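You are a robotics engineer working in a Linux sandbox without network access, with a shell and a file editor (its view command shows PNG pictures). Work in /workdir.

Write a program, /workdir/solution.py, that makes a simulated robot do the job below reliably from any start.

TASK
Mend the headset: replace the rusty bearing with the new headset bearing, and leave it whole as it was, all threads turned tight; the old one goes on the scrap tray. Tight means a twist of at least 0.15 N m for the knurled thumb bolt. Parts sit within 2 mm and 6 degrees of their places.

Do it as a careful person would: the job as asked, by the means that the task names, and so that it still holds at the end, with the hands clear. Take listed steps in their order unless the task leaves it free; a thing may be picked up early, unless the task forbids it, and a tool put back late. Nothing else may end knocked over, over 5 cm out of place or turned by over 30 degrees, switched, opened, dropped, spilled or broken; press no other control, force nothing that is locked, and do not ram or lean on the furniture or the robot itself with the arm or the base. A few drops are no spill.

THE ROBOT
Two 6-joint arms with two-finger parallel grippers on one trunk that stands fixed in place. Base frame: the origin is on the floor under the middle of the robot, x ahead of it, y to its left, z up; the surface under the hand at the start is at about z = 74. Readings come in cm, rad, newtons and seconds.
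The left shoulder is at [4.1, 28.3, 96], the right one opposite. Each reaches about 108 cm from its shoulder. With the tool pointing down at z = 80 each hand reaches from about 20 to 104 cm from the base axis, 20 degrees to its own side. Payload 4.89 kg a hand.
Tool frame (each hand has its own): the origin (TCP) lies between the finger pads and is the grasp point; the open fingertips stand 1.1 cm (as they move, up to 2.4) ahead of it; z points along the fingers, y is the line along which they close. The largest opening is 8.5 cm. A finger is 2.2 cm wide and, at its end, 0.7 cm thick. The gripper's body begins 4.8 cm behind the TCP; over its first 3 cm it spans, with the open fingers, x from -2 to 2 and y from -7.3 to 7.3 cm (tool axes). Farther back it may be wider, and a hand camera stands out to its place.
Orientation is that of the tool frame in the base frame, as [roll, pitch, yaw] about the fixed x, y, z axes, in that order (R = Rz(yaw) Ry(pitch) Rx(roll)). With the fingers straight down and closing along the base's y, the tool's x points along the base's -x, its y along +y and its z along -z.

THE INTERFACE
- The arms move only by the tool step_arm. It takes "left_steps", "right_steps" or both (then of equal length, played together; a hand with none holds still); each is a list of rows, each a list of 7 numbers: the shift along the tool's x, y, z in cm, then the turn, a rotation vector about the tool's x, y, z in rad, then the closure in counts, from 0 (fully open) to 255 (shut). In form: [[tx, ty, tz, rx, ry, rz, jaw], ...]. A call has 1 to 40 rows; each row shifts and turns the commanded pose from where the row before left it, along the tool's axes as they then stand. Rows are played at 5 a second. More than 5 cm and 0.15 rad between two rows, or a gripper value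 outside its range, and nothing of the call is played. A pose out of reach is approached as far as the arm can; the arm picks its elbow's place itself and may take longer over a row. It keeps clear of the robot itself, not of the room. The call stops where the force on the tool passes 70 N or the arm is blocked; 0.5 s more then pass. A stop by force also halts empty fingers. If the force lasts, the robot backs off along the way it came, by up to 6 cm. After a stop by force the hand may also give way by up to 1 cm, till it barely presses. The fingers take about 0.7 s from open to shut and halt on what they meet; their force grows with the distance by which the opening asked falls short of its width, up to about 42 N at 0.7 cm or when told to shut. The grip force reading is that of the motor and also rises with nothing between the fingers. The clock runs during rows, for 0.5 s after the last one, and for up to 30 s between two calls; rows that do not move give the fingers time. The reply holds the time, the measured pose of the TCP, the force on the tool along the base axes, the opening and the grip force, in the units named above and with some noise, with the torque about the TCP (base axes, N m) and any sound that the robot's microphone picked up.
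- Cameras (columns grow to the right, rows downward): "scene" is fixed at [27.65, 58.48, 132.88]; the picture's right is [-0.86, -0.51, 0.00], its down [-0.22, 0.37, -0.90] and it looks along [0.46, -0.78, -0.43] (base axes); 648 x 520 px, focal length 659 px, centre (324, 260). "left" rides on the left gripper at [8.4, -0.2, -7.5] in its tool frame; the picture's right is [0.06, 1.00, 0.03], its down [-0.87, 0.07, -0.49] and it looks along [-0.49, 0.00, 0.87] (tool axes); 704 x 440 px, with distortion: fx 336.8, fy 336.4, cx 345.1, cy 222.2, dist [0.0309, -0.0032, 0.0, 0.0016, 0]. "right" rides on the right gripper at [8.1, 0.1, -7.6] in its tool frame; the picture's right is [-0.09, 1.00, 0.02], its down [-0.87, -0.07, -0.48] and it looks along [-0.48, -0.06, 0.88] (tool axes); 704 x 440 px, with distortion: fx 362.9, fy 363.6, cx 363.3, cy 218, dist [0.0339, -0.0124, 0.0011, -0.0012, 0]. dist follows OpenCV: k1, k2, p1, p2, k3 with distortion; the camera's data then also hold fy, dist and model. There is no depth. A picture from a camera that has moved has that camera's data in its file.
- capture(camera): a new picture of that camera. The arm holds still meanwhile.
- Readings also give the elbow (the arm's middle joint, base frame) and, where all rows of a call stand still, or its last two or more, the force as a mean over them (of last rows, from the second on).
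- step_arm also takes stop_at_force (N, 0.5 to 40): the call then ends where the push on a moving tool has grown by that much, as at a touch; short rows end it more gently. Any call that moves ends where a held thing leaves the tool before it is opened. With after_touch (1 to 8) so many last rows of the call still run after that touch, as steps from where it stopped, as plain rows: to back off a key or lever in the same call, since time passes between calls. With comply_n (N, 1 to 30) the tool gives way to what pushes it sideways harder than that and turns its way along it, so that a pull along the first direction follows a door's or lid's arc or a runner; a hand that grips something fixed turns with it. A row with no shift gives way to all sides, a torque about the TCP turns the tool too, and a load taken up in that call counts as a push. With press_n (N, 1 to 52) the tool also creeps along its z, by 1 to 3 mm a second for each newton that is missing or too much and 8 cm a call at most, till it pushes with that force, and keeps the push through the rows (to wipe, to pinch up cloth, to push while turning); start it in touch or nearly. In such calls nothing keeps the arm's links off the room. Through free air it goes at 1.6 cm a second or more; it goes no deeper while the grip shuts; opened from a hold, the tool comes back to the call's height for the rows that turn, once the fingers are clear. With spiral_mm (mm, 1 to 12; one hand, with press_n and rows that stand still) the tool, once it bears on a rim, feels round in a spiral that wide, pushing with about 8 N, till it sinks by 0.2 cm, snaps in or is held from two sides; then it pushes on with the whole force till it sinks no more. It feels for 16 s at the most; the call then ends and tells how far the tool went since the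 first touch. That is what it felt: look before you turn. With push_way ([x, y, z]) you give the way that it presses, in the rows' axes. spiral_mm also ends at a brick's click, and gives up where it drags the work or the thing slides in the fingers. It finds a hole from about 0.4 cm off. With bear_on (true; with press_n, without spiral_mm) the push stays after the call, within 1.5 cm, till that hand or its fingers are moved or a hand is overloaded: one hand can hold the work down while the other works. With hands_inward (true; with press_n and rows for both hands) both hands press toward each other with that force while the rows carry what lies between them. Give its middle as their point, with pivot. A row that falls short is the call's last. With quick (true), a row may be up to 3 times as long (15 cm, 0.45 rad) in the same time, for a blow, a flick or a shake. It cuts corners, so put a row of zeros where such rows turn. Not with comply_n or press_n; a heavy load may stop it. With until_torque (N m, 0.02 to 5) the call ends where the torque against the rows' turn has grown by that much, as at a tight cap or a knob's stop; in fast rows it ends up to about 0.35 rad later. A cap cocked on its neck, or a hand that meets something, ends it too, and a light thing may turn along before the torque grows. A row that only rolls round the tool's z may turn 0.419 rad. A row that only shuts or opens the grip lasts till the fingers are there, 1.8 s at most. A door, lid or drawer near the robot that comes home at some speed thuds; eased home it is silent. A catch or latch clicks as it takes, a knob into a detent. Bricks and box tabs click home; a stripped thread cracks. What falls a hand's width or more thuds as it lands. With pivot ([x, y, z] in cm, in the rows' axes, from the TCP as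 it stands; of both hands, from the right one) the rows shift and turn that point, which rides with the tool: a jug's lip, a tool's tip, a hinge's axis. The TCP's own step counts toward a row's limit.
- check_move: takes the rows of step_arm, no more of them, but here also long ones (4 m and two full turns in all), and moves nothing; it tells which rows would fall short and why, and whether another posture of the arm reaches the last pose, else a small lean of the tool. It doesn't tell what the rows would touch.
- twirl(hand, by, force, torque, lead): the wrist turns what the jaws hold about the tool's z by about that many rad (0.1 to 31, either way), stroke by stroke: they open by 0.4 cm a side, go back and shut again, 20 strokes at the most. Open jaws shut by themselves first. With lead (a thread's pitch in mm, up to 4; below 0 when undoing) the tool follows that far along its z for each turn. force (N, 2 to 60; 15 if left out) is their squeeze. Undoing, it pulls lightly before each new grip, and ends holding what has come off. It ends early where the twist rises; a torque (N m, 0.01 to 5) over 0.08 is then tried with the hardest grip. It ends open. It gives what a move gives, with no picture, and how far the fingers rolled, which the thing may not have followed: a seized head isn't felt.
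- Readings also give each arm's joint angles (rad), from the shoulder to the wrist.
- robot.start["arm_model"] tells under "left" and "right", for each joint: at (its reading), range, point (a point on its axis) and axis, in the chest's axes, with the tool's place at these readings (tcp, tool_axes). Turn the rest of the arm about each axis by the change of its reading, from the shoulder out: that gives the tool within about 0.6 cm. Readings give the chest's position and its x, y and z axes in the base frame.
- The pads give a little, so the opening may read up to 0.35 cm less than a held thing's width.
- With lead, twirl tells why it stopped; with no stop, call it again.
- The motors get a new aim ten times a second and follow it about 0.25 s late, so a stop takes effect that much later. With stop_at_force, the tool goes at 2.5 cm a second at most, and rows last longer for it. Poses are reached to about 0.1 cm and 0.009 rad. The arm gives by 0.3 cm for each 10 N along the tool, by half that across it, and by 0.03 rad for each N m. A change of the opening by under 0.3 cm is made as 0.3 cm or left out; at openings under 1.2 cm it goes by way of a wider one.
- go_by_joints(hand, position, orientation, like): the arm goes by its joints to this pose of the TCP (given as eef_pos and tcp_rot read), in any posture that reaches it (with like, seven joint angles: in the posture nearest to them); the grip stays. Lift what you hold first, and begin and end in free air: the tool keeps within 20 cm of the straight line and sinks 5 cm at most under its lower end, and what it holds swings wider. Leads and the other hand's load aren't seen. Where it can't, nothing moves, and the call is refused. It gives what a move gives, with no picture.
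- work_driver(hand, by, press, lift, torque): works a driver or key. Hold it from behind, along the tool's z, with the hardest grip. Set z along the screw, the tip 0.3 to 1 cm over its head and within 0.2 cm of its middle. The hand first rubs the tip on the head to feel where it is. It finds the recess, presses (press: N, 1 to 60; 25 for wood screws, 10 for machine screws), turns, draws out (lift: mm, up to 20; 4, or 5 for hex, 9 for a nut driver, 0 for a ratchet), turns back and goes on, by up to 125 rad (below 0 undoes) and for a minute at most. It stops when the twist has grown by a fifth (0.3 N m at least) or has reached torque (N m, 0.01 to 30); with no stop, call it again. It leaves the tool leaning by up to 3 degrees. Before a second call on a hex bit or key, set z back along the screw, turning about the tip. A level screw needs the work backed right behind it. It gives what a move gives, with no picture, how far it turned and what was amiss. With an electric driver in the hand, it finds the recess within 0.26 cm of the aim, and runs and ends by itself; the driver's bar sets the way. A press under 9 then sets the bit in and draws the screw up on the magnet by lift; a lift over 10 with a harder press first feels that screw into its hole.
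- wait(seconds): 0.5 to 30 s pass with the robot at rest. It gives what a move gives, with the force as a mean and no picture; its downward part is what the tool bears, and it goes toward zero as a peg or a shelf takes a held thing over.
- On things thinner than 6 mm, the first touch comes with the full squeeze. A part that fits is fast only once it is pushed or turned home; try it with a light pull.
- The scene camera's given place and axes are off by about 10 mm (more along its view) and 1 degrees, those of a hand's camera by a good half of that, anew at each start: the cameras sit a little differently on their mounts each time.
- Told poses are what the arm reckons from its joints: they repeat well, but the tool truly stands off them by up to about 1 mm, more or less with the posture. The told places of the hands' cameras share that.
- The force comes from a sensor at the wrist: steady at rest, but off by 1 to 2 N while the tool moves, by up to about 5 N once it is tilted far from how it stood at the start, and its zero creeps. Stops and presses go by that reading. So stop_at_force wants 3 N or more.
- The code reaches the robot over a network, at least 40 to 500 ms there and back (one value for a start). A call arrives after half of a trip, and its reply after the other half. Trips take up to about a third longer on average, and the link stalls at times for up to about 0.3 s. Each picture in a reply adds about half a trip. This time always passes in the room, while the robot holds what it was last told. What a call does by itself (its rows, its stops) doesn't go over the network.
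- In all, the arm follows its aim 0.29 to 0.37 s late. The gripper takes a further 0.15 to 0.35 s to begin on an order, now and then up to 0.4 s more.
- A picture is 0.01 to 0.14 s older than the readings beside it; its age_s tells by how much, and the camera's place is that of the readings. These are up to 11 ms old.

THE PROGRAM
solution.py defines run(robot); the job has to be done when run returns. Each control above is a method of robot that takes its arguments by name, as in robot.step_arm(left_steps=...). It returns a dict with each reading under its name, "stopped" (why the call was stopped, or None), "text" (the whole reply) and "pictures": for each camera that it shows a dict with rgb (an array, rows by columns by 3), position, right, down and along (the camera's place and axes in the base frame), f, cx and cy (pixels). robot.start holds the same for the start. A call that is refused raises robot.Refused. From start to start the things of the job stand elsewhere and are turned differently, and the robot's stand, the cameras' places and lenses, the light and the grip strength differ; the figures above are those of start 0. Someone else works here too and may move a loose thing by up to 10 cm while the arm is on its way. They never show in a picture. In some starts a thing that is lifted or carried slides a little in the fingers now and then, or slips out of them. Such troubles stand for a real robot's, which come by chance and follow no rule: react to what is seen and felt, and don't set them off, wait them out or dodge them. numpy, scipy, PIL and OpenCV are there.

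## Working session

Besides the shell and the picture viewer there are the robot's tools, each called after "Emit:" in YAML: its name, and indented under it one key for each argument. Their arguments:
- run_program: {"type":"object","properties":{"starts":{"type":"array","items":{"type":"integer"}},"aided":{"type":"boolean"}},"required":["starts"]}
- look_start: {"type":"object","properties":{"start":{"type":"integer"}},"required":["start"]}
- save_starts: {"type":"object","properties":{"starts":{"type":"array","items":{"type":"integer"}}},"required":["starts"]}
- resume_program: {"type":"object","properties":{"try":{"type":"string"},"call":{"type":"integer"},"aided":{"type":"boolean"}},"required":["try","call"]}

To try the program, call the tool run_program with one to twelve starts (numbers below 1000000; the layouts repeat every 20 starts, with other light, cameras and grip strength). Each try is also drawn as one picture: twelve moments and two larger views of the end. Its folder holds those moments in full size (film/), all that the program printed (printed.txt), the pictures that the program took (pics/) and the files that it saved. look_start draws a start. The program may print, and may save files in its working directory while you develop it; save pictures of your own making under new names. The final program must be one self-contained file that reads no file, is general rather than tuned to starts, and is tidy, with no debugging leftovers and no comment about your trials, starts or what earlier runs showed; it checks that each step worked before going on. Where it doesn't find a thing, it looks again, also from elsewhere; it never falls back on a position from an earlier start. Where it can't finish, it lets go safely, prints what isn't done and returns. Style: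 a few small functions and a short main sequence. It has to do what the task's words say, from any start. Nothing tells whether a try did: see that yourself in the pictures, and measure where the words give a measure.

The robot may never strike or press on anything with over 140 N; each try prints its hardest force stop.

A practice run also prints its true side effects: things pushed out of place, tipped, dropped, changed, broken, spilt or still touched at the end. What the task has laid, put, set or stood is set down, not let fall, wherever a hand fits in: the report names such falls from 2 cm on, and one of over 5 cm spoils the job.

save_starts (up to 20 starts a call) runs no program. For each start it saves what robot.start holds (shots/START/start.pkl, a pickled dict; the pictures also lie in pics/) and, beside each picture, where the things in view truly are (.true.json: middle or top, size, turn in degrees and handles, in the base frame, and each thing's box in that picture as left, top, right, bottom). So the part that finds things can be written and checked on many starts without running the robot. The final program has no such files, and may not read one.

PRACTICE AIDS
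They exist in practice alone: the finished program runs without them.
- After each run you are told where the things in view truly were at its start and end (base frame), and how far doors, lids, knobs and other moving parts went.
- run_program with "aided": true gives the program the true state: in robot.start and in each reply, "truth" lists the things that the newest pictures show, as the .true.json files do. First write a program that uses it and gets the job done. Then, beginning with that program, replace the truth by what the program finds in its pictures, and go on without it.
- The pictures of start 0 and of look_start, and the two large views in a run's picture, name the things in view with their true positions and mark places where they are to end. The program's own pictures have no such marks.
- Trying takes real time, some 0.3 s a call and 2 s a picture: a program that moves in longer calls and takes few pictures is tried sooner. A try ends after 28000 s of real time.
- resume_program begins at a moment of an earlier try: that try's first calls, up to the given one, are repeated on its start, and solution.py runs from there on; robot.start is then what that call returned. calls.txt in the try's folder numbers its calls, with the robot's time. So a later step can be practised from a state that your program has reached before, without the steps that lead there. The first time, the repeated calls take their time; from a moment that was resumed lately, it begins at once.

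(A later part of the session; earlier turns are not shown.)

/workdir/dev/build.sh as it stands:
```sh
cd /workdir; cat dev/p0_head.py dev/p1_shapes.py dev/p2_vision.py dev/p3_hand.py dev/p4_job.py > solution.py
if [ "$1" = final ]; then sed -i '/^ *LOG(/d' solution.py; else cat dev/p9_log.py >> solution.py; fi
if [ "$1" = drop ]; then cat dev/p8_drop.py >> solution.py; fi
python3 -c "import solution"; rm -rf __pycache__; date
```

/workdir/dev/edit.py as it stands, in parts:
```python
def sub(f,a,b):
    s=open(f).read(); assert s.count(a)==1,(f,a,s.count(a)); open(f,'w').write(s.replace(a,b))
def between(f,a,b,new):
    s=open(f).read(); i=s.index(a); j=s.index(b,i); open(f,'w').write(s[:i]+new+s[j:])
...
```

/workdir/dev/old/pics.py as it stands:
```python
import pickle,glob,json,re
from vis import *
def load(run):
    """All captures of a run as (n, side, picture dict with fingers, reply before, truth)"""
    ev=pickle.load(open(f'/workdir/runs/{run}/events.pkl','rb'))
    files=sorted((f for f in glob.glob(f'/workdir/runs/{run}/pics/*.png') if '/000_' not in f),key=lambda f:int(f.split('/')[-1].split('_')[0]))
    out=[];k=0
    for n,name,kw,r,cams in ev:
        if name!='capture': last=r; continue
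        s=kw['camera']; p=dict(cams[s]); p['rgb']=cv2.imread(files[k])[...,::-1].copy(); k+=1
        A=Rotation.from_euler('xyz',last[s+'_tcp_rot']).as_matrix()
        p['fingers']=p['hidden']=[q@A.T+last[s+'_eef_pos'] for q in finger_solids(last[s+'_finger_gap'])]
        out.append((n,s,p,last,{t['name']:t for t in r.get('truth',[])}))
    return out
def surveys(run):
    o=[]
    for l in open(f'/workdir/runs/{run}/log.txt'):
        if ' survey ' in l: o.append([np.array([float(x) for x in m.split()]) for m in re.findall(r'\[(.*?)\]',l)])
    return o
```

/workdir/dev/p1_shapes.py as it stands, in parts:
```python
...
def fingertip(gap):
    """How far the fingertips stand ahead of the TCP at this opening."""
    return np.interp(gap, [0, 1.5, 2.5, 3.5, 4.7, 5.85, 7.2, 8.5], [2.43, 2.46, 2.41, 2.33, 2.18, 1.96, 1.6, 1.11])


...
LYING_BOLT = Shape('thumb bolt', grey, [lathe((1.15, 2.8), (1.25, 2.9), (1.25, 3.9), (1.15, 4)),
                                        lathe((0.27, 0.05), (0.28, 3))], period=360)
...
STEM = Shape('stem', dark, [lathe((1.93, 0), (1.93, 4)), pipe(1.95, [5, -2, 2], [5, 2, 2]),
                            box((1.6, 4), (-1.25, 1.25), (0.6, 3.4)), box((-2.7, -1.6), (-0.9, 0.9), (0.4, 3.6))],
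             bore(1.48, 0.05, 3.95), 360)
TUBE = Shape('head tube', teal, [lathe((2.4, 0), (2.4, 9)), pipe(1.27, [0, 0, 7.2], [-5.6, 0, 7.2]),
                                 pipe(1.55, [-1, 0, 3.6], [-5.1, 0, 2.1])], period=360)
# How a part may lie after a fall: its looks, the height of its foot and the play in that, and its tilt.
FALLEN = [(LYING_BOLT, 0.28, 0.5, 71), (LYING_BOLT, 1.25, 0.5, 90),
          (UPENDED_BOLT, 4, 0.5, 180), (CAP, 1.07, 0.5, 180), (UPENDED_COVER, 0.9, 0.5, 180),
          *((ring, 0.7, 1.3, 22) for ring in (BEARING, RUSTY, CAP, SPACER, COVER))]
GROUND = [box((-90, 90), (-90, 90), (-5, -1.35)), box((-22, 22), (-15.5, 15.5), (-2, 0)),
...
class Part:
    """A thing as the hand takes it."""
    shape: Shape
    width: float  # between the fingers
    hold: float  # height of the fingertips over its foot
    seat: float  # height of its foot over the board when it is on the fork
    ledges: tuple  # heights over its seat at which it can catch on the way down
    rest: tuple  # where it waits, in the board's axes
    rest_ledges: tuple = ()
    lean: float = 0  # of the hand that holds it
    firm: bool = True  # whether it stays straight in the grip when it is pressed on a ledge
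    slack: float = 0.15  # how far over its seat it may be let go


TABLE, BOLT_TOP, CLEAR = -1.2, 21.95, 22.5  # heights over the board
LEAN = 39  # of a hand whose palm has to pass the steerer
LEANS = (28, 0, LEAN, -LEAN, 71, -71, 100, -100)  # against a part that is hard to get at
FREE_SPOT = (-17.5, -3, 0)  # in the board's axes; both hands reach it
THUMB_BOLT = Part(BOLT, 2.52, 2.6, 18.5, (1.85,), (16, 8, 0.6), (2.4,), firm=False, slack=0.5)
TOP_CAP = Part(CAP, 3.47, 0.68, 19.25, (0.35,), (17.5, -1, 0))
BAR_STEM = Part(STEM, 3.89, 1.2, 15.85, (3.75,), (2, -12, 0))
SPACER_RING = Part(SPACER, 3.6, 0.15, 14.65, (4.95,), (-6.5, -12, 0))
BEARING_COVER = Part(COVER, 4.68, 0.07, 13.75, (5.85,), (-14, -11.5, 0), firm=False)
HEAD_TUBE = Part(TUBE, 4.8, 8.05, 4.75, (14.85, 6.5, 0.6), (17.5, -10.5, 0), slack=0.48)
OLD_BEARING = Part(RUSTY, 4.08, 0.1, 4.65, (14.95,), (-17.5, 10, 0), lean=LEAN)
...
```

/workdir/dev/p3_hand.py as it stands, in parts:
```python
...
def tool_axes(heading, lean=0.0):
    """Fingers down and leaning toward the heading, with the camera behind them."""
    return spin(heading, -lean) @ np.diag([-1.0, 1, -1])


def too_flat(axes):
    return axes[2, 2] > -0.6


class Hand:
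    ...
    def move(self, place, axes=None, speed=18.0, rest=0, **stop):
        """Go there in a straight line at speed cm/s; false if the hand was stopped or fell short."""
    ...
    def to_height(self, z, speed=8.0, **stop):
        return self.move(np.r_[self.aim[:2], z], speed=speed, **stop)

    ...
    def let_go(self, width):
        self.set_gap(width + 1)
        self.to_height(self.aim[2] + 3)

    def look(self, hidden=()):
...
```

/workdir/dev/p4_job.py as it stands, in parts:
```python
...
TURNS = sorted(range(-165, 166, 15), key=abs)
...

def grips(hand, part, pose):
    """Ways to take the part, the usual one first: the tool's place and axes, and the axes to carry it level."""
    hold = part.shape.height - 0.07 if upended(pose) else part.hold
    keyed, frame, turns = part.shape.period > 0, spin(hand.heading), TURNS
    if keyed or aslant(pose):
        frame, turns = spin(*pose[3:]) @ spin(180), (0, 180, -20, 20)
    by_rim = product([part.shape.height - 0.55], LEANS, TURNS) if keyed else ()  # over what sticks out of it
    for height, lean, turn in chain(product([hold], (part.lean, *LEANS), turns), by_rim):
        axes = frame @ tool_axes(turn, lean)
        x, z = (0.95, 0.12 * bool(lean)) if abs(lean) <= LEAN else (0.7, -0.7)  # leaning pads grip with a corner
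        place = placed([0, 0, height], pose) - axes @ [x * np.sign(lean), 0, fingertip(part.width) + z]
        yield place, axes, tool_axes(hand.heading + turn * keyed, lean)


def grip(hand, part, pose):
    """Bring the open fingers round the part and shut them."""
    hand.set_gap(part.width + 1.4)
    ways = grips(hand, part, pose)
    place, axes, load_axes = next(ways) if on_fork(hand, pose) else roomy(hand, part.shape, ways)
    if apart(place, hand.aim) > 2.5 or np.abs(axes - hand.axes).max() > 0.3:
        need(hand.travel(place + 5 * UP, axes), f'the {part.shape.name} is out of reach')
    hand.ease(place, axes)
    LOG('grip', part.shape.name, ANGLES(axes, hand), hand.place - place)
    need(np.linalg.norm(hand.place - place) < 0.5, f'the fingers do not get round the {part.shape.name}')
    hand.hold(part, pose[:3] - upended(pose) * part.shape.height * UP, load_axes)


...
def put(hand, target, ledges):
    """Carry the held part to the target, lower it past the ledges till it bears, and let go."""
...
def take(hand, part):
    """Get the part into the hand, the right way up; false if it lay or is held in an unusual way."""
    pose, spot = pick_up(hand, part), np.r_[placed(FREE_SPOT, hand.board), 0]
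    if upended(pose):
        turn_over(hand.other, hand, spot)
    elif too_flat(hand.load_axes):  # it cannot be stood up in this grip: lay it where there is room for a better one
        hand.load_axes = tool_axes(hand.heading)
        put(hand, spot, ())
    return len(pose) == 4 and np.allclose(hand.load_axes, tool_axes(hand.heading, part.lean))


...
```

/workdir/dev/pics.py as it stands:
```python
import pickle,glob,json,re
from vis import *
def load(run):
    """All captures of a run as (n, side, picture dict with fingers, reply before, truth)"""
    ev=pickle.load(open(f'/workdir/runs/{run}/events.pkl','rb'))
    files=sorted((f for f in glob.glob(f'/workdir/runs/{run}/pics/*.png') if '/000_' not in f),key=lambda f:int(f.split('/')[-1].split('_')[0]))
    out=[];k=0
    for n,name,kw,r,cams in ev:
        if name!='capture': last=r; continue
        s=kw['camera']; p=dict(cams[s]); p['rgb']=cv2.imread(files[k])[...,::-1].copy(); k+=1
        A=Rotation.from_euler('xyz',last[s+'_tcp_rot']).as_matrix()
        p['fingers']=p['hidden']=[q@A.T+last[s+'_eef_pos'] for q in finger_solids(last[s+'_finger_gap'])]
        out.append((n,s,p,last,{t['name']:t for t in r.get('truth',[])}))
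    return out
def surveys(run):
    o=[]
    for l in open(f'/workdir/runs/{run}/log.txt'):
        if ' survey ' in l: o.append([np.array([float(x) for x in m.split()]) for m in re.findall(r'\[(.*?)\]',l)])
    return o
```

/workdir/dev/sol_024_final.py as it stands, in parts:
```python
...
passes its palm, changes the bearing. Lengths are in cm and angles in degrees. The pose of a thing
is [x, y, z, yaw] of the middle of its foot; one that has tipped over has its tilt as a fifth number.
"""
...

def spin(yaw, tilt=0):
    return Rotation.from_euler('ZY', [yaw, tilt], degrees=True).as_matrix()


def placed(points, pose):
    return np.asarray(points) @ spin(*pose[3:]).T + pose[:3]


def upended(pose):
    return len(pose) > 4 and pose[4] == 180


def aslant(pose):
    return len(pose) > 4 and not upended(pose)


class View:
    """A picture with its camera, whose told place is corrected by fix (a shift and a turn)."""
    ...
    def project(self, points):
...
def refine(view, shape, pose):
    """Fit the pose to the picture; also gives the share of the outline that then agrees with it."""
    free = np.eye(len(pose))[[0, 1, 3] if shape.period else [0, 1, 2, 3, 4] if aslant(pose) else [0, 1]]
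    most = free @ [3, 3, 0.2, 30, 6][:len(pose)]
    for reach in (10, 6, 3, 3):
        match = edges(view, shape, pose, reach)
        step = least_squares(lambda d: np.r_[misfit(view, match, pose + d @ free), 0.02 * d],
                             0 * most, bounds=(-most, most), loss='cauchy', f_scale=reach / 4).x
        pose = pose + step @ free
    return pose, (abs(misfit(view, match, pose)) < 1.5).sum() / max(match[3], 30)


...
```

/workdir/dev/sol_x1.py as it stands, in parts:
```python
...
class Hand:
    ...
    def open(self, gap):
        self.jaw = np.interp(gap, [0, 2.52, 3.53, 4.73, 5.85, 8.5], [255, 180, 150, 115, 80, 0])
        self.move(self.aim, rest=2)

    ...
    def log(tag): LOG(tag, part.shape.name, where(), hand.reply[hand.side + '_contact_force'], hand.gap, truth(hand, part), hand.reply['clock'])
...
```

View /workdir/tmp/a.png

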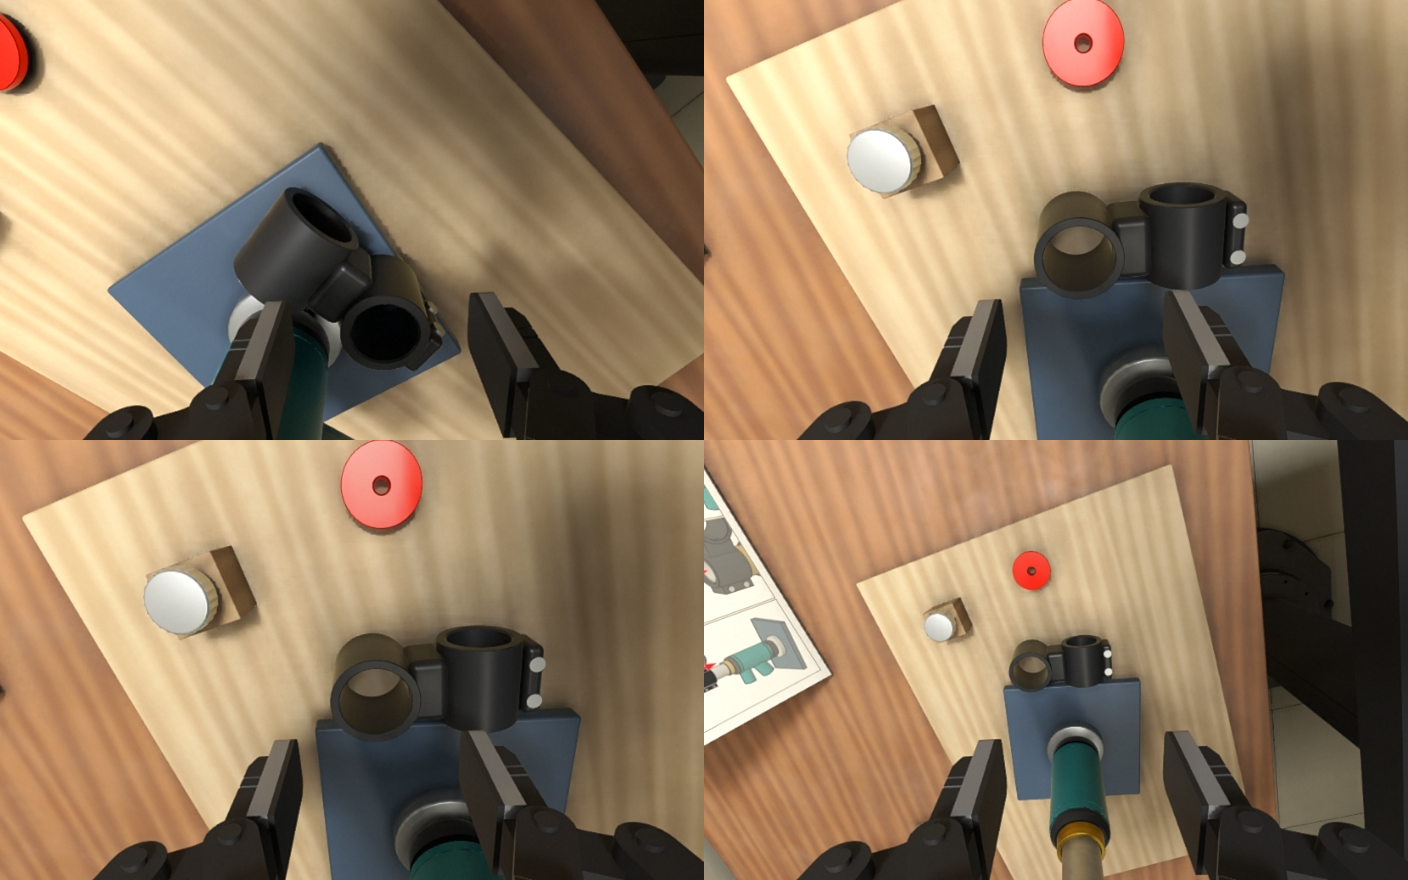

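```bash
cd /workdir; cat > tmp/slips.py <<'E'
import pickle,glob,os,numpy as np
n=0
for d in sorted(glob.glob('runs/0*')):
    if not os.path.exists(d+'/events.pkl') or not os.path.exists(d+'/log.txt'): continue
    ev=pickle.load(open(d+'/events.pkl','rb')); L=open(d+'/log.txt').read().split('\n')
    whole=any(' survey ' in l for l in L); n+=whole
    for e in ev:
        if 'left the tool' in str(e[3].get('stopped')):
            s='left' if 'left_steps' in e[2] else 'right'
            holds=[l for l in L if ' hold ' in l and int(l.split()[0])<=e[0]]
            h=holds[-1] if holds else ''
            k=int(h.split()[0]) if h else e[0]
            r0=[x for x in ev if x[0]==k][0][3]
            print(d[5:],whole,e[0],h[:22],'from',r0.get(s+'_eef_pos'),'at',e[3][s+'_eef_pos'],'dt',round(e[3]['clock']-r0['clock'],1))
print(n)
E
python3 tmp/slips.py
```

```text
007_start40 True 181  from [94.16, 8.32, 99.14] at [94.16, 8.32, 99.14] dt 0.0
007_start58 True 97  from [43.81, -6.84, 101.31] at [43.81, -6.84, 101.31] dt 0.0
010_start80 True 166 163 hold rusty bearing from [62.43, -6.88, 82.12] at [84.22, 3.59, 99.97] dt 7.5
010_start81 True 228 203 hold head tube [-0 from [39.4, -42.41, 85.24] at [52.82, -23.34, 91.14] dt 58.6
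010_start83 True 304 302 hold stem [-0.02 - from [45.54, -17.57, 77.67] at [45.54, -17.54, 85.24] dt 3.7
010_start85 True 230 205 hold head tube [ 0 from [43.82, -26.07, 85.41] at [56.99, -7.54, 91.31] dt 57.2
010_start89 True 227 203 hold head tube [ 0 from [39.64, -19.3, 85.84] at [54.43, -4.04, 91.78] dt 50.9
010_start91 True 240 213 hold head tube [-0 from [53.91, -24.97, 85.07] at [65.72, -8.21, 91.02] dt 73.2
010_start91 True 323 321 hold top cap [-0.0 from [63.33, -23.72, 77.94] at [63.34, -23.67, 99.76] dt 5.6
010_start93 True 238 210 hold head tube [-0 from [50.08, -25.47, 84.37] at [62.31, -6.52, 90.58] dt 58.1
010_start95 True 92 88 hold stem [-0.01 -0 from [61.96, 0.19, 94.9] at [46.88, -7.87, 82.59] dt 7.2
010_start96 True 234 209 hold head tube [-0 from [55.48, -24.27, 85.53] at [67.95, -7.6, 91.73] dt 57.3
010_start97 True 230 203 hold head tube [ 0 from [41.65, -29.2, 84.78] at [53.66, -9.83, 91.38] dt 71.8
010_start99 True 232 201 hold head tube [-0 from [34.52, -39.4, 85.34] at [50.72, -21.77, 91.22] dt 60.4
012_start106 True 457 435 hold head tube [-0 from [49.94, -33.0, 84.88] at [60.82, -10.6, 92.1] dt 51.0
012_start108 True 288 266 hold head tube [ 0 from [49.85, -23.64, 85.9] at [60.55, -4.95, 93.23] dt 53.4
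012_start116 True 53 52 hold thumb bolt [-0 from [67.91, -7.46, 99.69] at [67.91, -7.44, 100.63] dt 1.5
016_start121 True 247 223 hold head tube [-0 from [39.32, -41.89, 85.91] at [52.79, -23.27, 93.38] dt 51.3
016_start122 True 291 288 hold spacer [ 0.02 from [47.99, -3.86, 77.56] at [64.52, -9.81, 100.08] dt 7.0
016_start124 True 238 215 hold head tube [ 0 from [37.22, -24.8, 84.98] at [50.63, -10.67, 92.23] dt 59.0
016_start125 True 142 140 hold head tube [ 0 from [57.13, -7.45, 89.18] at [57.1, -7.46, 98.16] dt 4.1
016_start125 True 153 151 hold head tube [-0 from [57.06, -7.52, 89.13] at [57.14, -7.46, 102.89] dt 4.8
016_start125 True 234 233 hold head tube [ 0 from [43.81, -25.88, 84.38] at [43.77, -25.91, 85.91] dt 2.1
016_start126 True 236 213 hold head tube [ 0 from [50.09, -32.78, 86.21] at [60.88, -10.62, 93.59] dt 53.3
016_start128 True 235 211 hold head tube [-0 from [49.67, -23.53, 85.65] at [60.47, -4.86, 92.99] dt 48.7
016_start129 True 236 211 hold head tube [ 0 from [39.69, -19.19, 86.3] at [54.34, -4.08, 93.57] dt 53.5
016_start130 True 57 53 hold thumb bolt [-0 from [70.0, -10.68, 100.15] at [75.02, -28.52, 103.68] dt 7.4
016_start131 True 128 123 hold bearing cover from [65.79, -8.28, 91.33] at [49.44, 6.5, 81.1] dt 8.7
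016_start131 True 251 227 hold head tube [-0 from [54.08, -24.8, 85.51] at [65.76, -8.2, 92.56] dt 49.5
021_start133 True 608 580 hold head tube [ 0 from [49.96, -25.39, 85.18] at [62.37, -6.49, 92.67] dt 63.9
021_start141 True 315 313 hold stem [-0.02 - from [38.63, -26.42, 78.02] at [38.64, -26.46, 100.52] dt 5.9
022_start160 True 239 212 hold head tube [ 0 from [51.61, -26.02, 85.48] at [62.97, -7.02, 92.88] dt 50.5
022_start161 True 245 221 hold head tube [-0 from [39.8, -42.17, 86.09] at [52.93, -23.34, 93.66] dt 50.4
022_start162 True 260 232 hold head tube [-0 from [56.32, -23.76, 85.17] at [64.58, -9.85, 92.35] dt 63.1
022_start164 True 243 218 hold head tube [ 0 from [37.21, -24.62, 85.93] at [50.75, -10.59, 93.35] dt 46.1
022_start165 True 109 106 hold spacer [-0.   from [56.94, -7.41, 92.86] at [56.89, -7.44, 100.74] dt 3.2
022_start165 True 227 225 hold head tube [ 0 from [43.49, -26.09, 85.98] at [43.48, -26.13, 96.45] dt 3.7
022_start165 True 276 254 hold head tube [-0 from [43.48, -30.46, 86.02] at [56.94, -7.42, 93.16] dt 45.5
022_start172 True 237 214 hold head tube [ 0 from [45.07, -25.29, 85.34] at [55.63, -5.84, 92.78] dt 56.9
022_start172 True 277 275 hold spacer [0.03  from [42.44, -1.03, 77.56] at [42.39, -1.03, 93.33] dt 4.5
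022_start174 True 239 211 hold head tube [ 0 from [40.77, -39.97, 84.83] at [54.08, -24.29, 92.42] dt 66.7
022_start176 True 250 224 hold head tube [-0 from [45.36, -25.28, 84.7] at [58.0, -7.92, 92.18] dt 66.6
022_start178 True 239 214 hold head tube [-0 from [45.52, -22.7, 84.42] at [59.09, -5.98, 91.81] dt 49.3
022_start178 True 365 363 hold top cap [ 0.0 from [54.91, -22.45, 77.27] at [54.97, -22.46, 83.67] dt 3.3
022_start179 True 277 253 hold head tube [-0 from [37.9, -40.47, 86.12] at [50.62, -21.74, 93.75] dt 58.6
022_start179 True 345 343 hold stem [ 0.03 - from [35.61, -23.68, 79.47] at [35.63, -23.7, 87.01] dt 3.4
023_start181 True 244 216 hold head tube [-0 from [39.36, -42.04, 85.59] at [52.78, -23.32, 93.22] dt 53.2
023_start185 True 242 215 hold head tube [-0 from [43.72, -26.1, 85.77] at [57.15, -7.54, 93.17] dt 52.3
023_start187 True 236 212 hold head tube [ 0 from [50.07, -32.56, 86.15] at [59.6, -10.11, 93.68] dt 44.5
023_start188 True 237 213 hold head tube [-0 from [49.76, -23.39, 84.4] at [60.51, -4.81, 91.86] dt 44.6
023_start190 True 263 235 hold head tube [-0 from [56.55, -30.76, 85.69] at [70.07, -10.87, 92.96] dt 76.4
023_start190 True 400 398 hold stem [ 0.01 - from [54.89, -15.03, 78.87] at [54.84, -15.02, 100.26] dt 5.6
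023_start191 True 237 213 hold head tube [ 0 from [53.97, -24.69, 84.62] at [65.73, -8.4, 91.98] dt 51.3
023_start198 True 236 211 hold head tube [ 0 from [45.46, -22.59, 84.5] at [59.02, -6.07, 91.94] dt 59.9
023_start199 True 110 106 hold spacer [-0.01 from [50.55, -21.71, 92.51] at [36.95, -15.09, 100.33] dt 5.2
025_start200 True 142 141 hold head tube [ 0 from [46.84, -20.88, 89.26] at [46.81, -20.9, 90.78] dt 2.3
025_start200 True 250 223 hold head tube [ 0 from [35.47, -39.94, 84.49] at [46.88, -20.96, 91.97] dt 62.6
025_start210 True 264 233 hold head tube [ 0 from [56.61, -30.86, 85.07] at [70.05, -10.76, 92.38] dt 71.7
025_start212 True 247 223 hold head tube [ 0 from [44.93, -24.86, 85.63] at [55.61, -5.83, 92.91] dt 45.9
025_start213 True 57 53 hold thumb bolt [-0 from [62.24, -6.44, 98.22] at [66.22, -17.14, 102.17] dt 7.8
027_start200 False 21 13 hold stem [ 2.75 -0 from [41.63, -18.8, 81.97] at [33.67, -23.96, 91.35] dt 9.7
94
```

```bash
cd /workdir; bash dev/build.sh >/dev/null; cat dev/vis.py | head -40; grep -n "stem\|tube\|survey" runs/025_start211/log.txt | cut -c1-170; grep -h " see 2.50 stem\| see 2.50 head tube" runs/02[2-5]*/log.txt | sed 's/\].*//' | awk '{print $4, $NF}' | sort | uniq -c | awk '{printf "%s %s x%s; ", $2,$3,$1}'
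```

```text
import pickle,glob,sys
exec(''.join(open('/workdir/dev/'+f).read() for f in ('p0_head.py','p1_shapes.py','p2_vision.py')))
from sheet import sheet
np.set_printoptions(precision=2,suppress=True,linewidth=170)
Z=np.zeros(6)
def P(f,gap=8.5):
    p=pickle.load(open(f,'rb'))
    if isinstance(p,dict) and 'rot' in p and 'fingers' not in p: p['fingers']=[Rotation.from_euler('xyz',p['rot']).apply(s)+p['tcp'] for s in finger_solids(gap)]
    return p
def draw(view,items,crop=None,k=3,label=''):
    im=cv2.resize(view.picture['rgb'][...,::-1],None,fx=k,fy=k,interpolation=cv2.INTER_CUBIC)
    for s,p in items:
        pts,_=outline(view,s,p); uv=view.project(placed(pts,p))
        for u in uv: cv2.circle(im,tuple(np.round((u+.5)*k-.5).astype(int)),1,(0,255,0),-1)
    if crop:
        c=((uv.min(0)+uv.max(0))/2*k) if len(uv) else np.array([350,220])*k; im=cv2.getRectSubPix(im,(int(crop*k),int(crop*k)),tuple(map(float,c)))
    cv2.putText(im,label,(3,14),0,.5,(0,255,255),1)
    return im
2:16 survey [ 0.23 -0.1   0.32 -0.35  0.24 -0.29] [ 65.75  -8.25  75.45 -66.58] 0.73
6:35 survey [-0.11  0.06  0.25  0.01 -0.19  0.22] [ 65.62  -8.31  75.31 -66.41] 0.78
16:89 grip stem [ 0. -0.] [ 0.01  0.02 -0.  ]
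17:90 hold stem [-0.04  0.04  3.51] 3.89
18:97 down stem 0 [ 0.01 -0.02 -0.02] 
25:140 grip head tube [ 0. -0.] [ 0.04 -0.02  0.05]
26:141 hold head tube [-0.01  0.02 10.23] 4.81
27:148 down head tube 0 [ 0.09  0.03 -0.01] 
40:207 see 2.50 head tube [ 54.04 -24.79  75.45 -67.1    0.83] [ 54.04 -24.79  75.45 -67.1    0.83] 
41:212 grip head tube [-1. -0.] [-0.03 -0.05 -0.04]
42:213 hold head tube [-0.03 -0.04 10.17] 4.81
43:221 ledge head tube [ 0.06  0.02 -1.01] 
44:226 ledge head tube [ 0.04 -0.09 -0.87] 
45:231 ledge head tube [ 0.04 -0.02 -0.21] 
46:232 down head tube 0 [ 0.03 -0.02  0.39] 
47:237 tube top 0.45 3.51 
48:242 tube top 0.03 3.59 
60:297 twist head tube [ 0.07 -0.09  0.    0.1   0.62] [ 0.05 -0.1   0.   -0.07  0.45]
61:301 see 2.50 stem [ 50.74  -9.46  75.45 -66.68   0.84] [ 50.74  -9.46  75.45 -66.68   0.84] 
62:306 grip stem [-0. -0.] [0.01 0.04 0.04]
63:307 hold stem [ 0.02 -0.    3.51] 3.89
64:315 ledge stem [ 0.02  0.03 -0.92] 
65:317 down stem 0 [-0.    0.01  0.01] 
79:379 twist stem [ 0.06  0.03  0.   -0.66  0.59] [-0.15  0.03  0.    1.11  0.53]
84:406 twist stem [ 0.1  -0.05  0.   -1.29  0.63] [-0.18  0.04  0.    1.01  0.58]
85:411 twist head tube [ 0.06 -0.1   0.    0.32  0.45] [-0.01 -0.1   0.   -0.34  0.46]
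head 0.19 x2; head 0.32 x1; head 0.66 x1; head 0.73 x1; head 0.74 x1; head 0.75 x1; head 0.76 x1; head 0.78 x1; head 0.79 x1; head 0.8 x2; head 0.81 x2; head 0.82 x1; head 0.83 x1; head 0.84 x1; head 0.85 x6; head 0.87 x1; head 0.88 x1; head 0.89 x2; head 0.9 x2; head 0.91 x1; head 0.92 x1; head 0.93 x3; head 0.99 x1; stem 0. x1; stem 0.71 x1; stem 0.72 x1; stem 0.74 x1; stem 0.76 x1; stem 0.77 x1; stem 0.78 x1; stem 0.79 x1; stem 0.8 x1; stem 0.81 x1; stem 0.82 x1; stem 0.83 x6; stem 0.84 x9; stem 0.85 x5; stem 0.86 x1; 
```

```bash
cd /workdir/dev; cat > t20.py <<'E'
from pics import *
run='025_start211'; ps=load(run); (fix,stand),(fl,sl)=surveys(run)
ims=[]
for n,s,p,last,_ in ps:
    if n in (301,) : pose=np.array([50.74,-9.46,75.45,-66.68])
    elif n<36 or 370<n<407: pose=(stand if s=='right' else sl)+[0,0,15.85,0]
    else: continue
    v=View(p,fix if s=='right' else fl)
    c=v.project(placed(np.array([[-2.2,0,2],[-2.2,-1,2],[-2.2,1,2]]),pose))
    if not(0<c[0,0]<704 and 0<c[0,1]<440): continue
    im=cv2.resize(cv2.getRectSubPix(p['rgb'][...,::-1].copy(),(130,130),tuple(map(float,c[0]))),None,fx=3,fy=3,interpolation=cv2.INTER_CUBIC)
    cam=(v.place-pose[:3])@spin(pose[3])
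    cv2.putText(im,f'{n} cam {np.round(cam)}',(3,14),0,.5,(0,255,255),1); ims.append(im)
while len(ims)%3: ims.append(ims[0]*0)
cv2.imwrite('../tmp/a.png',np.vstack([np.hstack(ims[i:i+3]) for i in range(0,len(ims),3)]))
E
python3 t20.py
```

```text
(no output)
```

View /workdir/tmp/a.png

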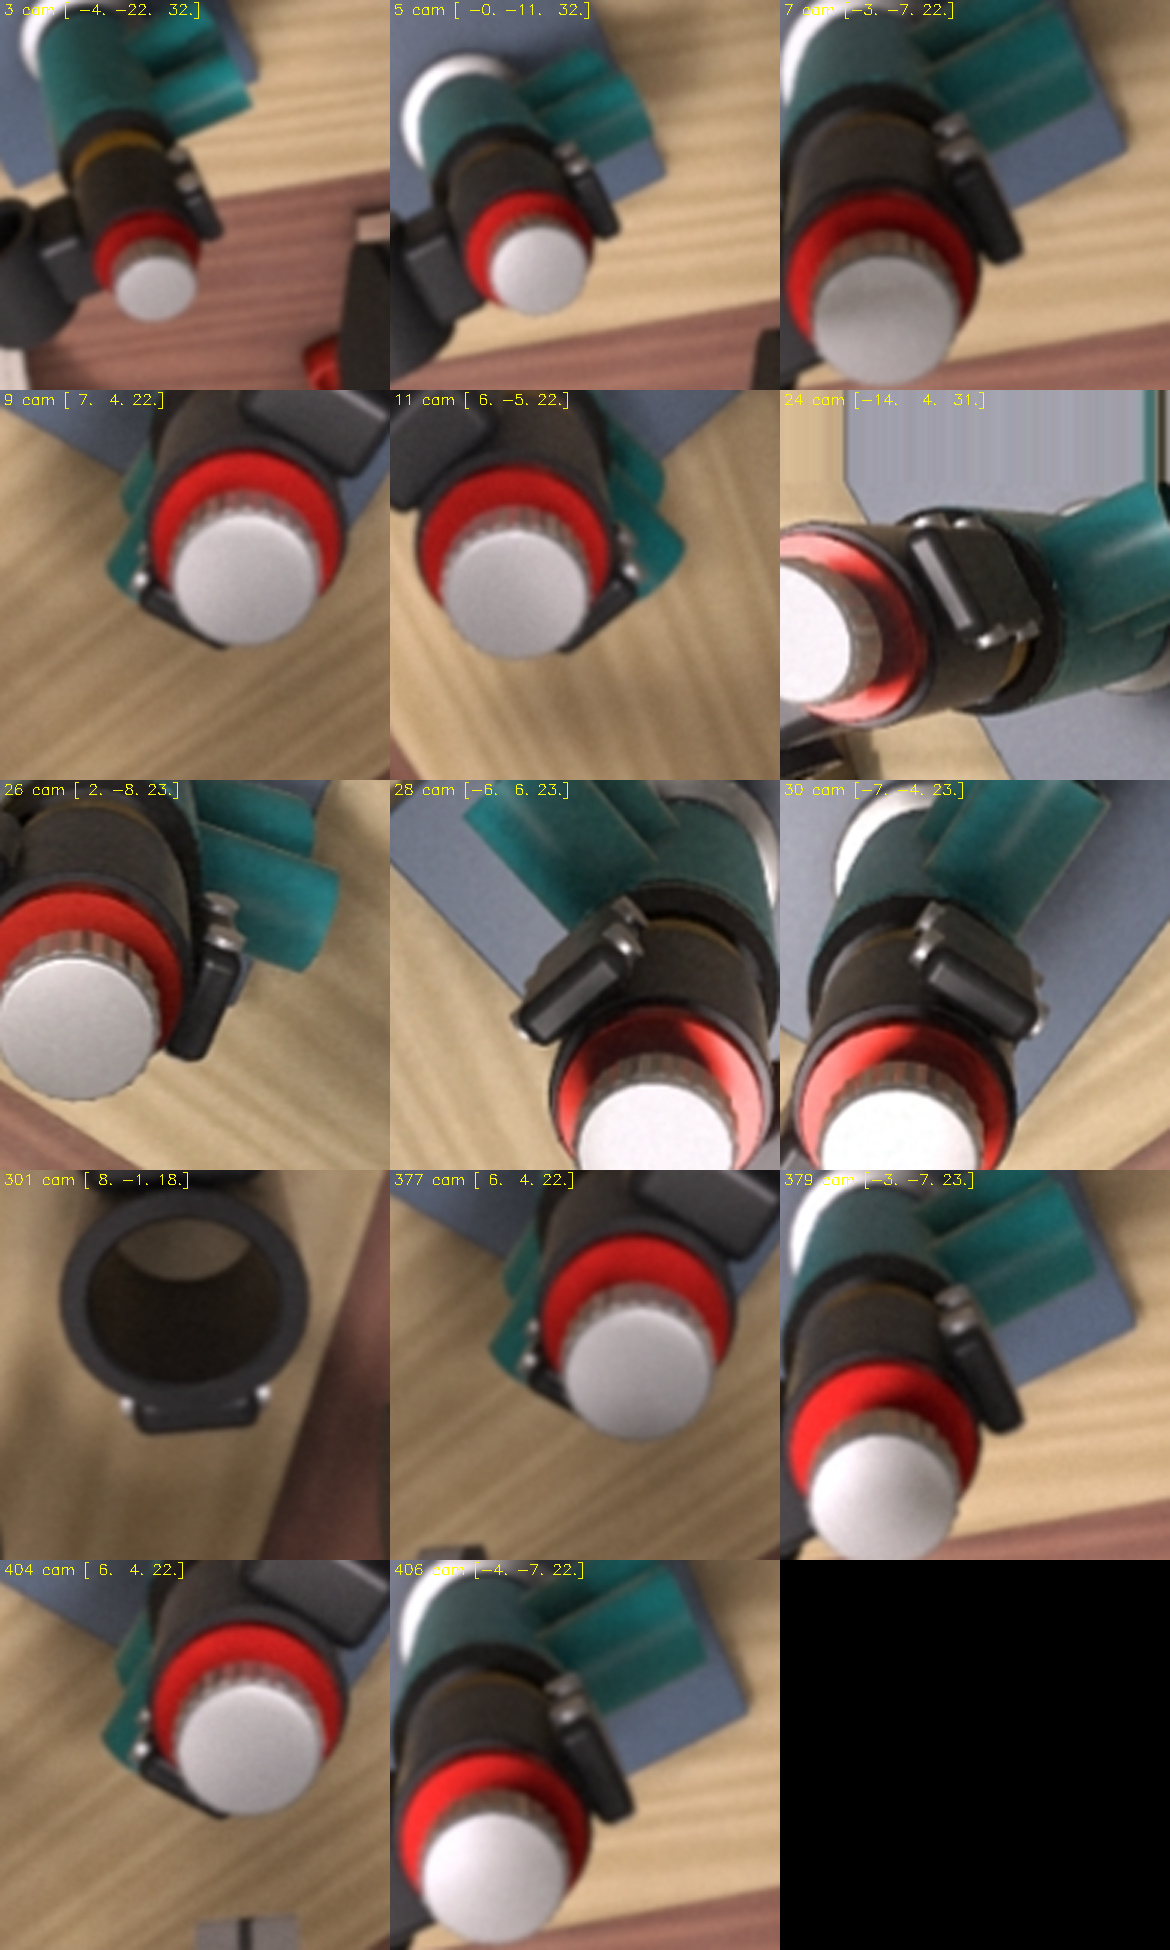

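```bash
cd /workdir/dev; cat p8_drop.py; echo ------; cat t14.py; echo -----; cat edit.py; ls ../runs | cut -c1-3 | uniq -c | tr '\n' ' '; nproc
```

```text
# practice harness: lets parts go in mid-carry, to rehearse the recovery
_rng = [None]; _plan = {}; _odds = {}
_step, _hold = Hand.step, Hand.hold
def _holding(self, part, foot, load_axes):
    _hold(self, part, foot, load_axes)
    if _rng[0] is None:
        _rng[0] = np.random.default_rng(int(abs(self.stand[:3]).sum() * 1e4))
        _odds.update(ODDS(_rng[0]))
    fresh = _plan.get('last') is not part
    _plan['left'] = _rng[0].uniform(3, 70 if part.lean else 48) if fresh and _rng[0].random() < _odds.get(part.shape.name, 0) else None
    if fresh: _plan['last'] = None
def _stepping(self, rows, **options):
    if self.load and _plan.get('left') is not None and not options:
        way = np.cumsum(np.linalg.norm(np.array(rows, float)[:, :3], axis=1))
        if way[-1] > _plan['left']:
            k = int(np.searchsorted(way, _plan['left'])); _plan['left'] = None; _plan['last'] = part = self.load
            wide = float(np.interp(part.width + 1.5, [0, 2.52, 3.53, 4.73, 5.85, 8.5], [255, 180, 150, 115, 80, 0]))
            full = [[*map(float, r), 255.0 if i < k - 2 else wide] for i, r in enumerate(rows[:k + 2])] + [[0] * 6 + [wide]] * 4
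            self.robot.step_arm(**{self.side + '_steps': full})
            up = (3 * UP @ self.axes).tolist()
            self.note(self.robot.step_arm(**{self.side + '_steps': [[*up, 0, 0, 0, wide]] * 2}))
            LOG('DROP', part.shape.name, self.place - self.stand[:3] - 6 * UP, TRUTH(self, part))
            return _step(self, [[0] * 6] * 3)
        _plan['left'] -= way[-1]
    _step(self, rows, **options)
Hand.step, Hand.hold = _stepping, _holding
def ODDS(rng):
    kind = rng.integers(3)
    return [{'thumb bolt': 1.0, 'top cap': 0.5, 'spacer': 0.5}, {'top cap': 0.7, 'spacer': 0.7, 'bearing cover': 0.7, 'stem': 0.4, 'rusty bearing': 1, 'new bearing': 1, 'head tube': 0.3}, {'rusty bearing': 1, 'new bearing': 1, 'head tube': 0.3, 'bearing cover': 0.5}][kind]
------
from t12 import *
import itertools
rng=np.random.default_rng(0); part=s.THUMB_BOLT; R=[];D=[]
L=(28,0,39,-39,71,-71,100,-100); T=(0,180,-20,20,-160,160,-35,35,-145,145)
while len(R)<200:
    h=H[rng.integers(len(H))]; h.gap=3.9; state(h,part); rest=s.rest_of(h,part); q=h.stand[:2]+(rest[:2]-h.stand[:2])*rng.uniform(.2,1.1)+rng.normal(size=2)*3.5
    pose=np.r_[q,h.stand[2],rng.uniform(-180,180),71]; pose[2]+=0.28-s.altitude(h,pose)
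    P=s.placed(np.vstack(s.LYING_BOLT.solids),pose)+[0,0,.15]
    obs=[s.placed(x,h.stand) for x in(*s.FORK,s.box((-7,7),(-7,7),(0,1.28)))]+[s.placed(s.GROUND[2],h.board)]
    if any(((P@f[:,:3].T+f[:,3]).max(1)<0).any() for f in(ConvexHull(o).equations for o in obs)) or abs(s.altitude(h,s.placed([0,0,3.4],pose))-1.39)>.3: continue
    F=[ConvexHull(x).equations for x in[*s.others(h,part.shape),s.placed(s.PLATE.solids[0],h.stand),*(s.placed(x,h.board) for x in s.GROUND)]]
    ok={}
    for l,t in itertools.product(L,T):
        ax=s.spin(*pose[3:])@s.spin(180)@s.tool_axes(t,l); x,z=s.PAD_POINTS.get(l,(.7*np.sign(l),-.5)); b,r=h.bulk(s.placed([0,0,2.6],pose)-ax@[x,0,2.41+z],ax)
        ok[l,t]=not s.too_flat(ax) and min(((b@f[:,:3].T+f[:,3]).max(1)-r).min() for f in F)>0
    R.append(ok); D.append(s.apart(s.placed([0,0,3.4],pose),h.stand))
D=np.array(D)
for nl,nt in((4,4),(6,4),(8,4),(6,6),(8,6),(8,10)):
    no=np.array([not any(o[k] for k in itertools.product(L[:nl],T[:nt])) for o in R]); print(nl,nt,no.sum(),np.histogram(D[no],[0,4,6,8,10,12,30])[0])
print(np.histogram(D,[0,4,6,8,10,12,30])[0])
-----
def sub(f,a,b):
    s=open(f).read(); assert s.count(a)==1,(f,a,s.count(a)); open(f,'w').write(s.replace(a,b))
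def between(f,a,b,new):
    s=open(f).read(); i=s.index(a); j=s.index(b,i); open(f,'w').write(s[:i]+new+s[j:])
H,S,V,M,J=['/workdir/dev/'+f for f in('p0_head.py','p1_shapes.py','p2_vision.py','p3_hand.py','p4_job.py')]
      1 002       1 003       1 004       1 005      12 006       8 007       1 008      10 009      12 010       1 011      10 012       1 013       1 014       1 015      12 016       1 017       1 018       1 019       1 020      12 021      12 022      12 023      10 024       6 025       1 026       1 027 2
```

```bash
cd /workdir/dev; python3 - <<'E'
import json,glob
f=sorted(glob.glob('/workdir/shots/0/pics/*.true.json'))[0]
t=json.load(open(f)); t=t if isinstance(t,list) else t.get('things',t)
for x in t:
    if isinstance(x,dict) and ('stem' in x['name'] or 'tube' in x['name']): print(x)
E
mkdir -p bak27; cp p*.py bak27/
python3 - <<'E'
from edit import *
sub(H,"one that has tipped over has its tilt as a fifth number.","one that has tipped over also has its tilt, and maybe a roll.")
sub(V,"""def spin(yaw, tilt=0):
    return Rotation.from_euler('ZY', [yaw, tilt], degrees=True).as_matrix()""","""def spin(yaw, tilt=0, roll=0):
    return Rotation.from_euler('ZYZ', [yaw, tilt, roll], degrees=True).as_matrix()""")
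sub(V,"[3, 3, 0.2, 30, 6][:len(pose)]","[3, 3, 0.2, 30, 6, 0][:len(pose)]")
sub(S,"the height of its foot and the play in that, and its tilt.","the height of its foot and the play in that, its tilt and roll.")
sub(S,"""(LYING_BOLT, 1.25, 0.5, 90),
""","""(LYING_BOLT, 1.25, 0.5, 90),
          (STEM, 2, 0.5, 90, 90), (TUBE, 2.4, 0.5, 90, 100), (TUBE, 2.4, 0.5, 90, -100),
""")
sub(S,"""    slack: float = 0.15  # how far over its seat it may be let go
""","""    slack: float = 0.15  # how far over its seat it may be let go
    other_hold: tuple = ((), ())  # a second place for the fingertips in its own axes, and the turns that suit it
""")
sub(S,"BAR_STEM = Part(STEM, 3.89, 1.2, 15.85, (3.75,), (2, -12, 0))","BAR_STEM = Part(STEM, 3.98, 1.2, 15.85, (3.75,), (2, -12, 0), other_hold=((5.8, 0, 1.2), (0, 180)))")
sub(S,"(17.5, -10.5, 0), slack=0.48)","(17.5, -10.5, 0), slack=0.48,\n                 other_hold=((0, 0, 8.35), (-45, 45, -135, 135, -75, 75, -105, 105)))")
sub(S,"""both hands reach it
""","""both hands reach it
TIPPING_SPOT = (13.5, -9.5, 2.8)  # for the middle of a stem that stands on its edge
""")
between(J,"def grips(","def grip(",'''def grips(hand, part, pose):
    """Ways to take the part, the usual one first: the tool's place and axes, and the axes to carry it level."""
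    if part is BAR_STEM and aslant(pose):  # on its side, its two clamps have changed roles
        pose = np.r_[placed([5, -0.6, 2], pose), pose[3] - 90]
    hold = part.shape.height - 0.07 if upended(pose) else part.hold
    keyed, frame, usual_turns = part.shape.period > 0, spin(hand.heading), TURNS
    if keyed or aslant(pose):
        frame, usual_turns = spin(*pose[3:]) @ spin(180), (0, 180, -20, 20)
    for point, turns in (((0, 0, hold), usual_turns), part.other_hold):
        for lean, turn in product((part.lean, *LEANS), turns):
            axes = frame @ tool_axes(turn, lean)
            x, z = (0.95, 0.12 * bool(lean)) if abs(lean) <= LEAN else (0.7, -0.7)  # leaning pads grip with a corner
            place = placed(point, pose) - axes @ [x * np.sign(lean), 0, fingertip(part.width) + z]
            yield place, axes, tool_axes(hand.heading + turn * keyed, lean)


''')
sub(J,"""    elif too_flat(hand.load_axes):  # it cannot be stood up in this grip: lay it where there is room for a better one
        hand.load_axes = tool_axes(hand.heading)
""","""    elif part is BAR_STEM and aslant(pose):  # set on its edge and past the balance, it tips upright
        hand.load_axes = tool_axes(hand.board[3] + 180, 52) @ spin(90)
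        put(hand, np.r_[placed(TIPPING_SPOT, hand.board), 0], ())
    elif too_flat(hand.load_axes):  # it cannot be stood up in this grip: lay it where there is room for a better one
        hand.load_axes = hand.aim_axes
""")
sub(M,"""        self.to_height(self.aim[2] + 3)
""","""        self.move(self.aim - 3 * self.aim_axes[:, 2], speed=8)
""")
E
cat t12.py; bash build.sh
```

```text
{'name': 'head tube', 'centre': [63.3, -5.4, 84.5], 'size': [8.1, 4.8, 9.0], 'yaw': -105.0, 'tilt': 0, 'foot_top_z': [80.0, 89.0], 'box': [101, 152, 186, 210]}
{'name': 'handlebar stem', 'centre': [62.4, -9.1, 93.1], 'size': [9.7, 4.0, 4.0], 'yaw': -105.0, 'tilt': 0, 'foot_top_z': [91.0, 95.1], 'box': [21, 171, 128, 232]}
import sys,glob,re,types; sys.path.insert(0,'/workdir'); sys.dont_write_bytecode=True
import solution as s, numpy as np
from pics import surveys
from scipy.spatial import ConvexHull
def mk(stand,board):
    h=s.Hand.__new__(s.Hand); h.stand,h.board,h.home,h.heading=stand,board,np.array([42,-48,112]),stand[3]+180; h.reaches=lambda *a:True; h.places={}; h.gap=5.3; return h
def room(h,shape,place,axes):
    solids=[*s.others(h,shape),s.placed(s.PLATE.solids[0],h.stand),*(s.placed(x,h.board) for x in s.GROUND)]
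    b,r=h.bulk(place,axes); return min(((b@f[:,:3].T+f[:,3]).max(1)-r).min() for f in(ConvexHull(x).equations for x in solids))
H=[]
for d in sorted(glob.glob('/workdir/runs/02[23]*')):
    board=np.array([float(x) for x in re.search(r'\[(.*?)\]',[l for l in open(d+'/log.txt') if ' board ' in l][-1])[1].split()])
    H.append(mk(surveys(d.split('/')[-1])[0][1],board))
order=[s.THUMB_BOLT,*s.STACK]
def state(h,part): k=order.index(part); h.places={p:(s.rest_of if i<k else s.seat_of)(h,p) for i,p in enumerate(order)}
if __name__=='__main__':
  for part in(s.BAR_STEM,s.HEAD_TUBE):
    o=[]
    for h in H: state(h,part); p,a,_=next(s.grips(h,part,s.rest_of(h,part))); o.append(room(h,part.shape,p,a))
    print(part.shape.name,'room at rest',np.round(sorted(o)[:5],2))
    rng=np.random.default_rng(0)
    for lo,hi in((4.5,6),(6,8),(8,10),(10,13)):
        c=[0,0,0]
        while sum(c)<50:
            h=H[rng.integers(len(H))]; state(h,part); rest=s.rest_of(h,part); d=rest[:2]-h.stand[:2]; a=np.arctan2(d[1],d[0])+rng.normal()*.5; r=rng.uniform(lo,hi)
            pose=h.stand+[r*np.cos(a),r*np.sin(a),0,rng.normal()*30]; pose[2]-=s.altitude(h,pose)
            if min(np.linalg.norm(s.placed(x,pose)[:,:2]-h.stand[:2],axis=1).min() for x in part.shape.solids)<2.4: continue
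            try: p,ax,la=s.roomy(h,part.shape,s.grips(h,part,pose)); c[int(not any(np.allclose(p,q[0]) and np.allclose(ax,q[1]) for q,_ in zip(s.grips(h,part,pose),range(20))))]+=1
            except s.Trouble: c[2]+=1
        print(' ',lo,hi,'usual/rim/none',c)
  h=mk(np.array([46.9,-20.9,74.4,-105]),np.array([45.5,-22,74.4,-88])); state(h,s.BAR_STEM); pose=np.array([41.95,-18.65,75.68,-86])
  print([(int(s.ANGLES(a,h)[0]),int(s.ANGLES(a,h)[1]),round(float(room(h,s.STEM,p,a)),1)) for p,a,_ in s.grips(h,s.BAR_STEM,pose) if room(h,s.STEM,p,a)>-.1])
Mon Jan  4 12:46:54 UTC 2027
```

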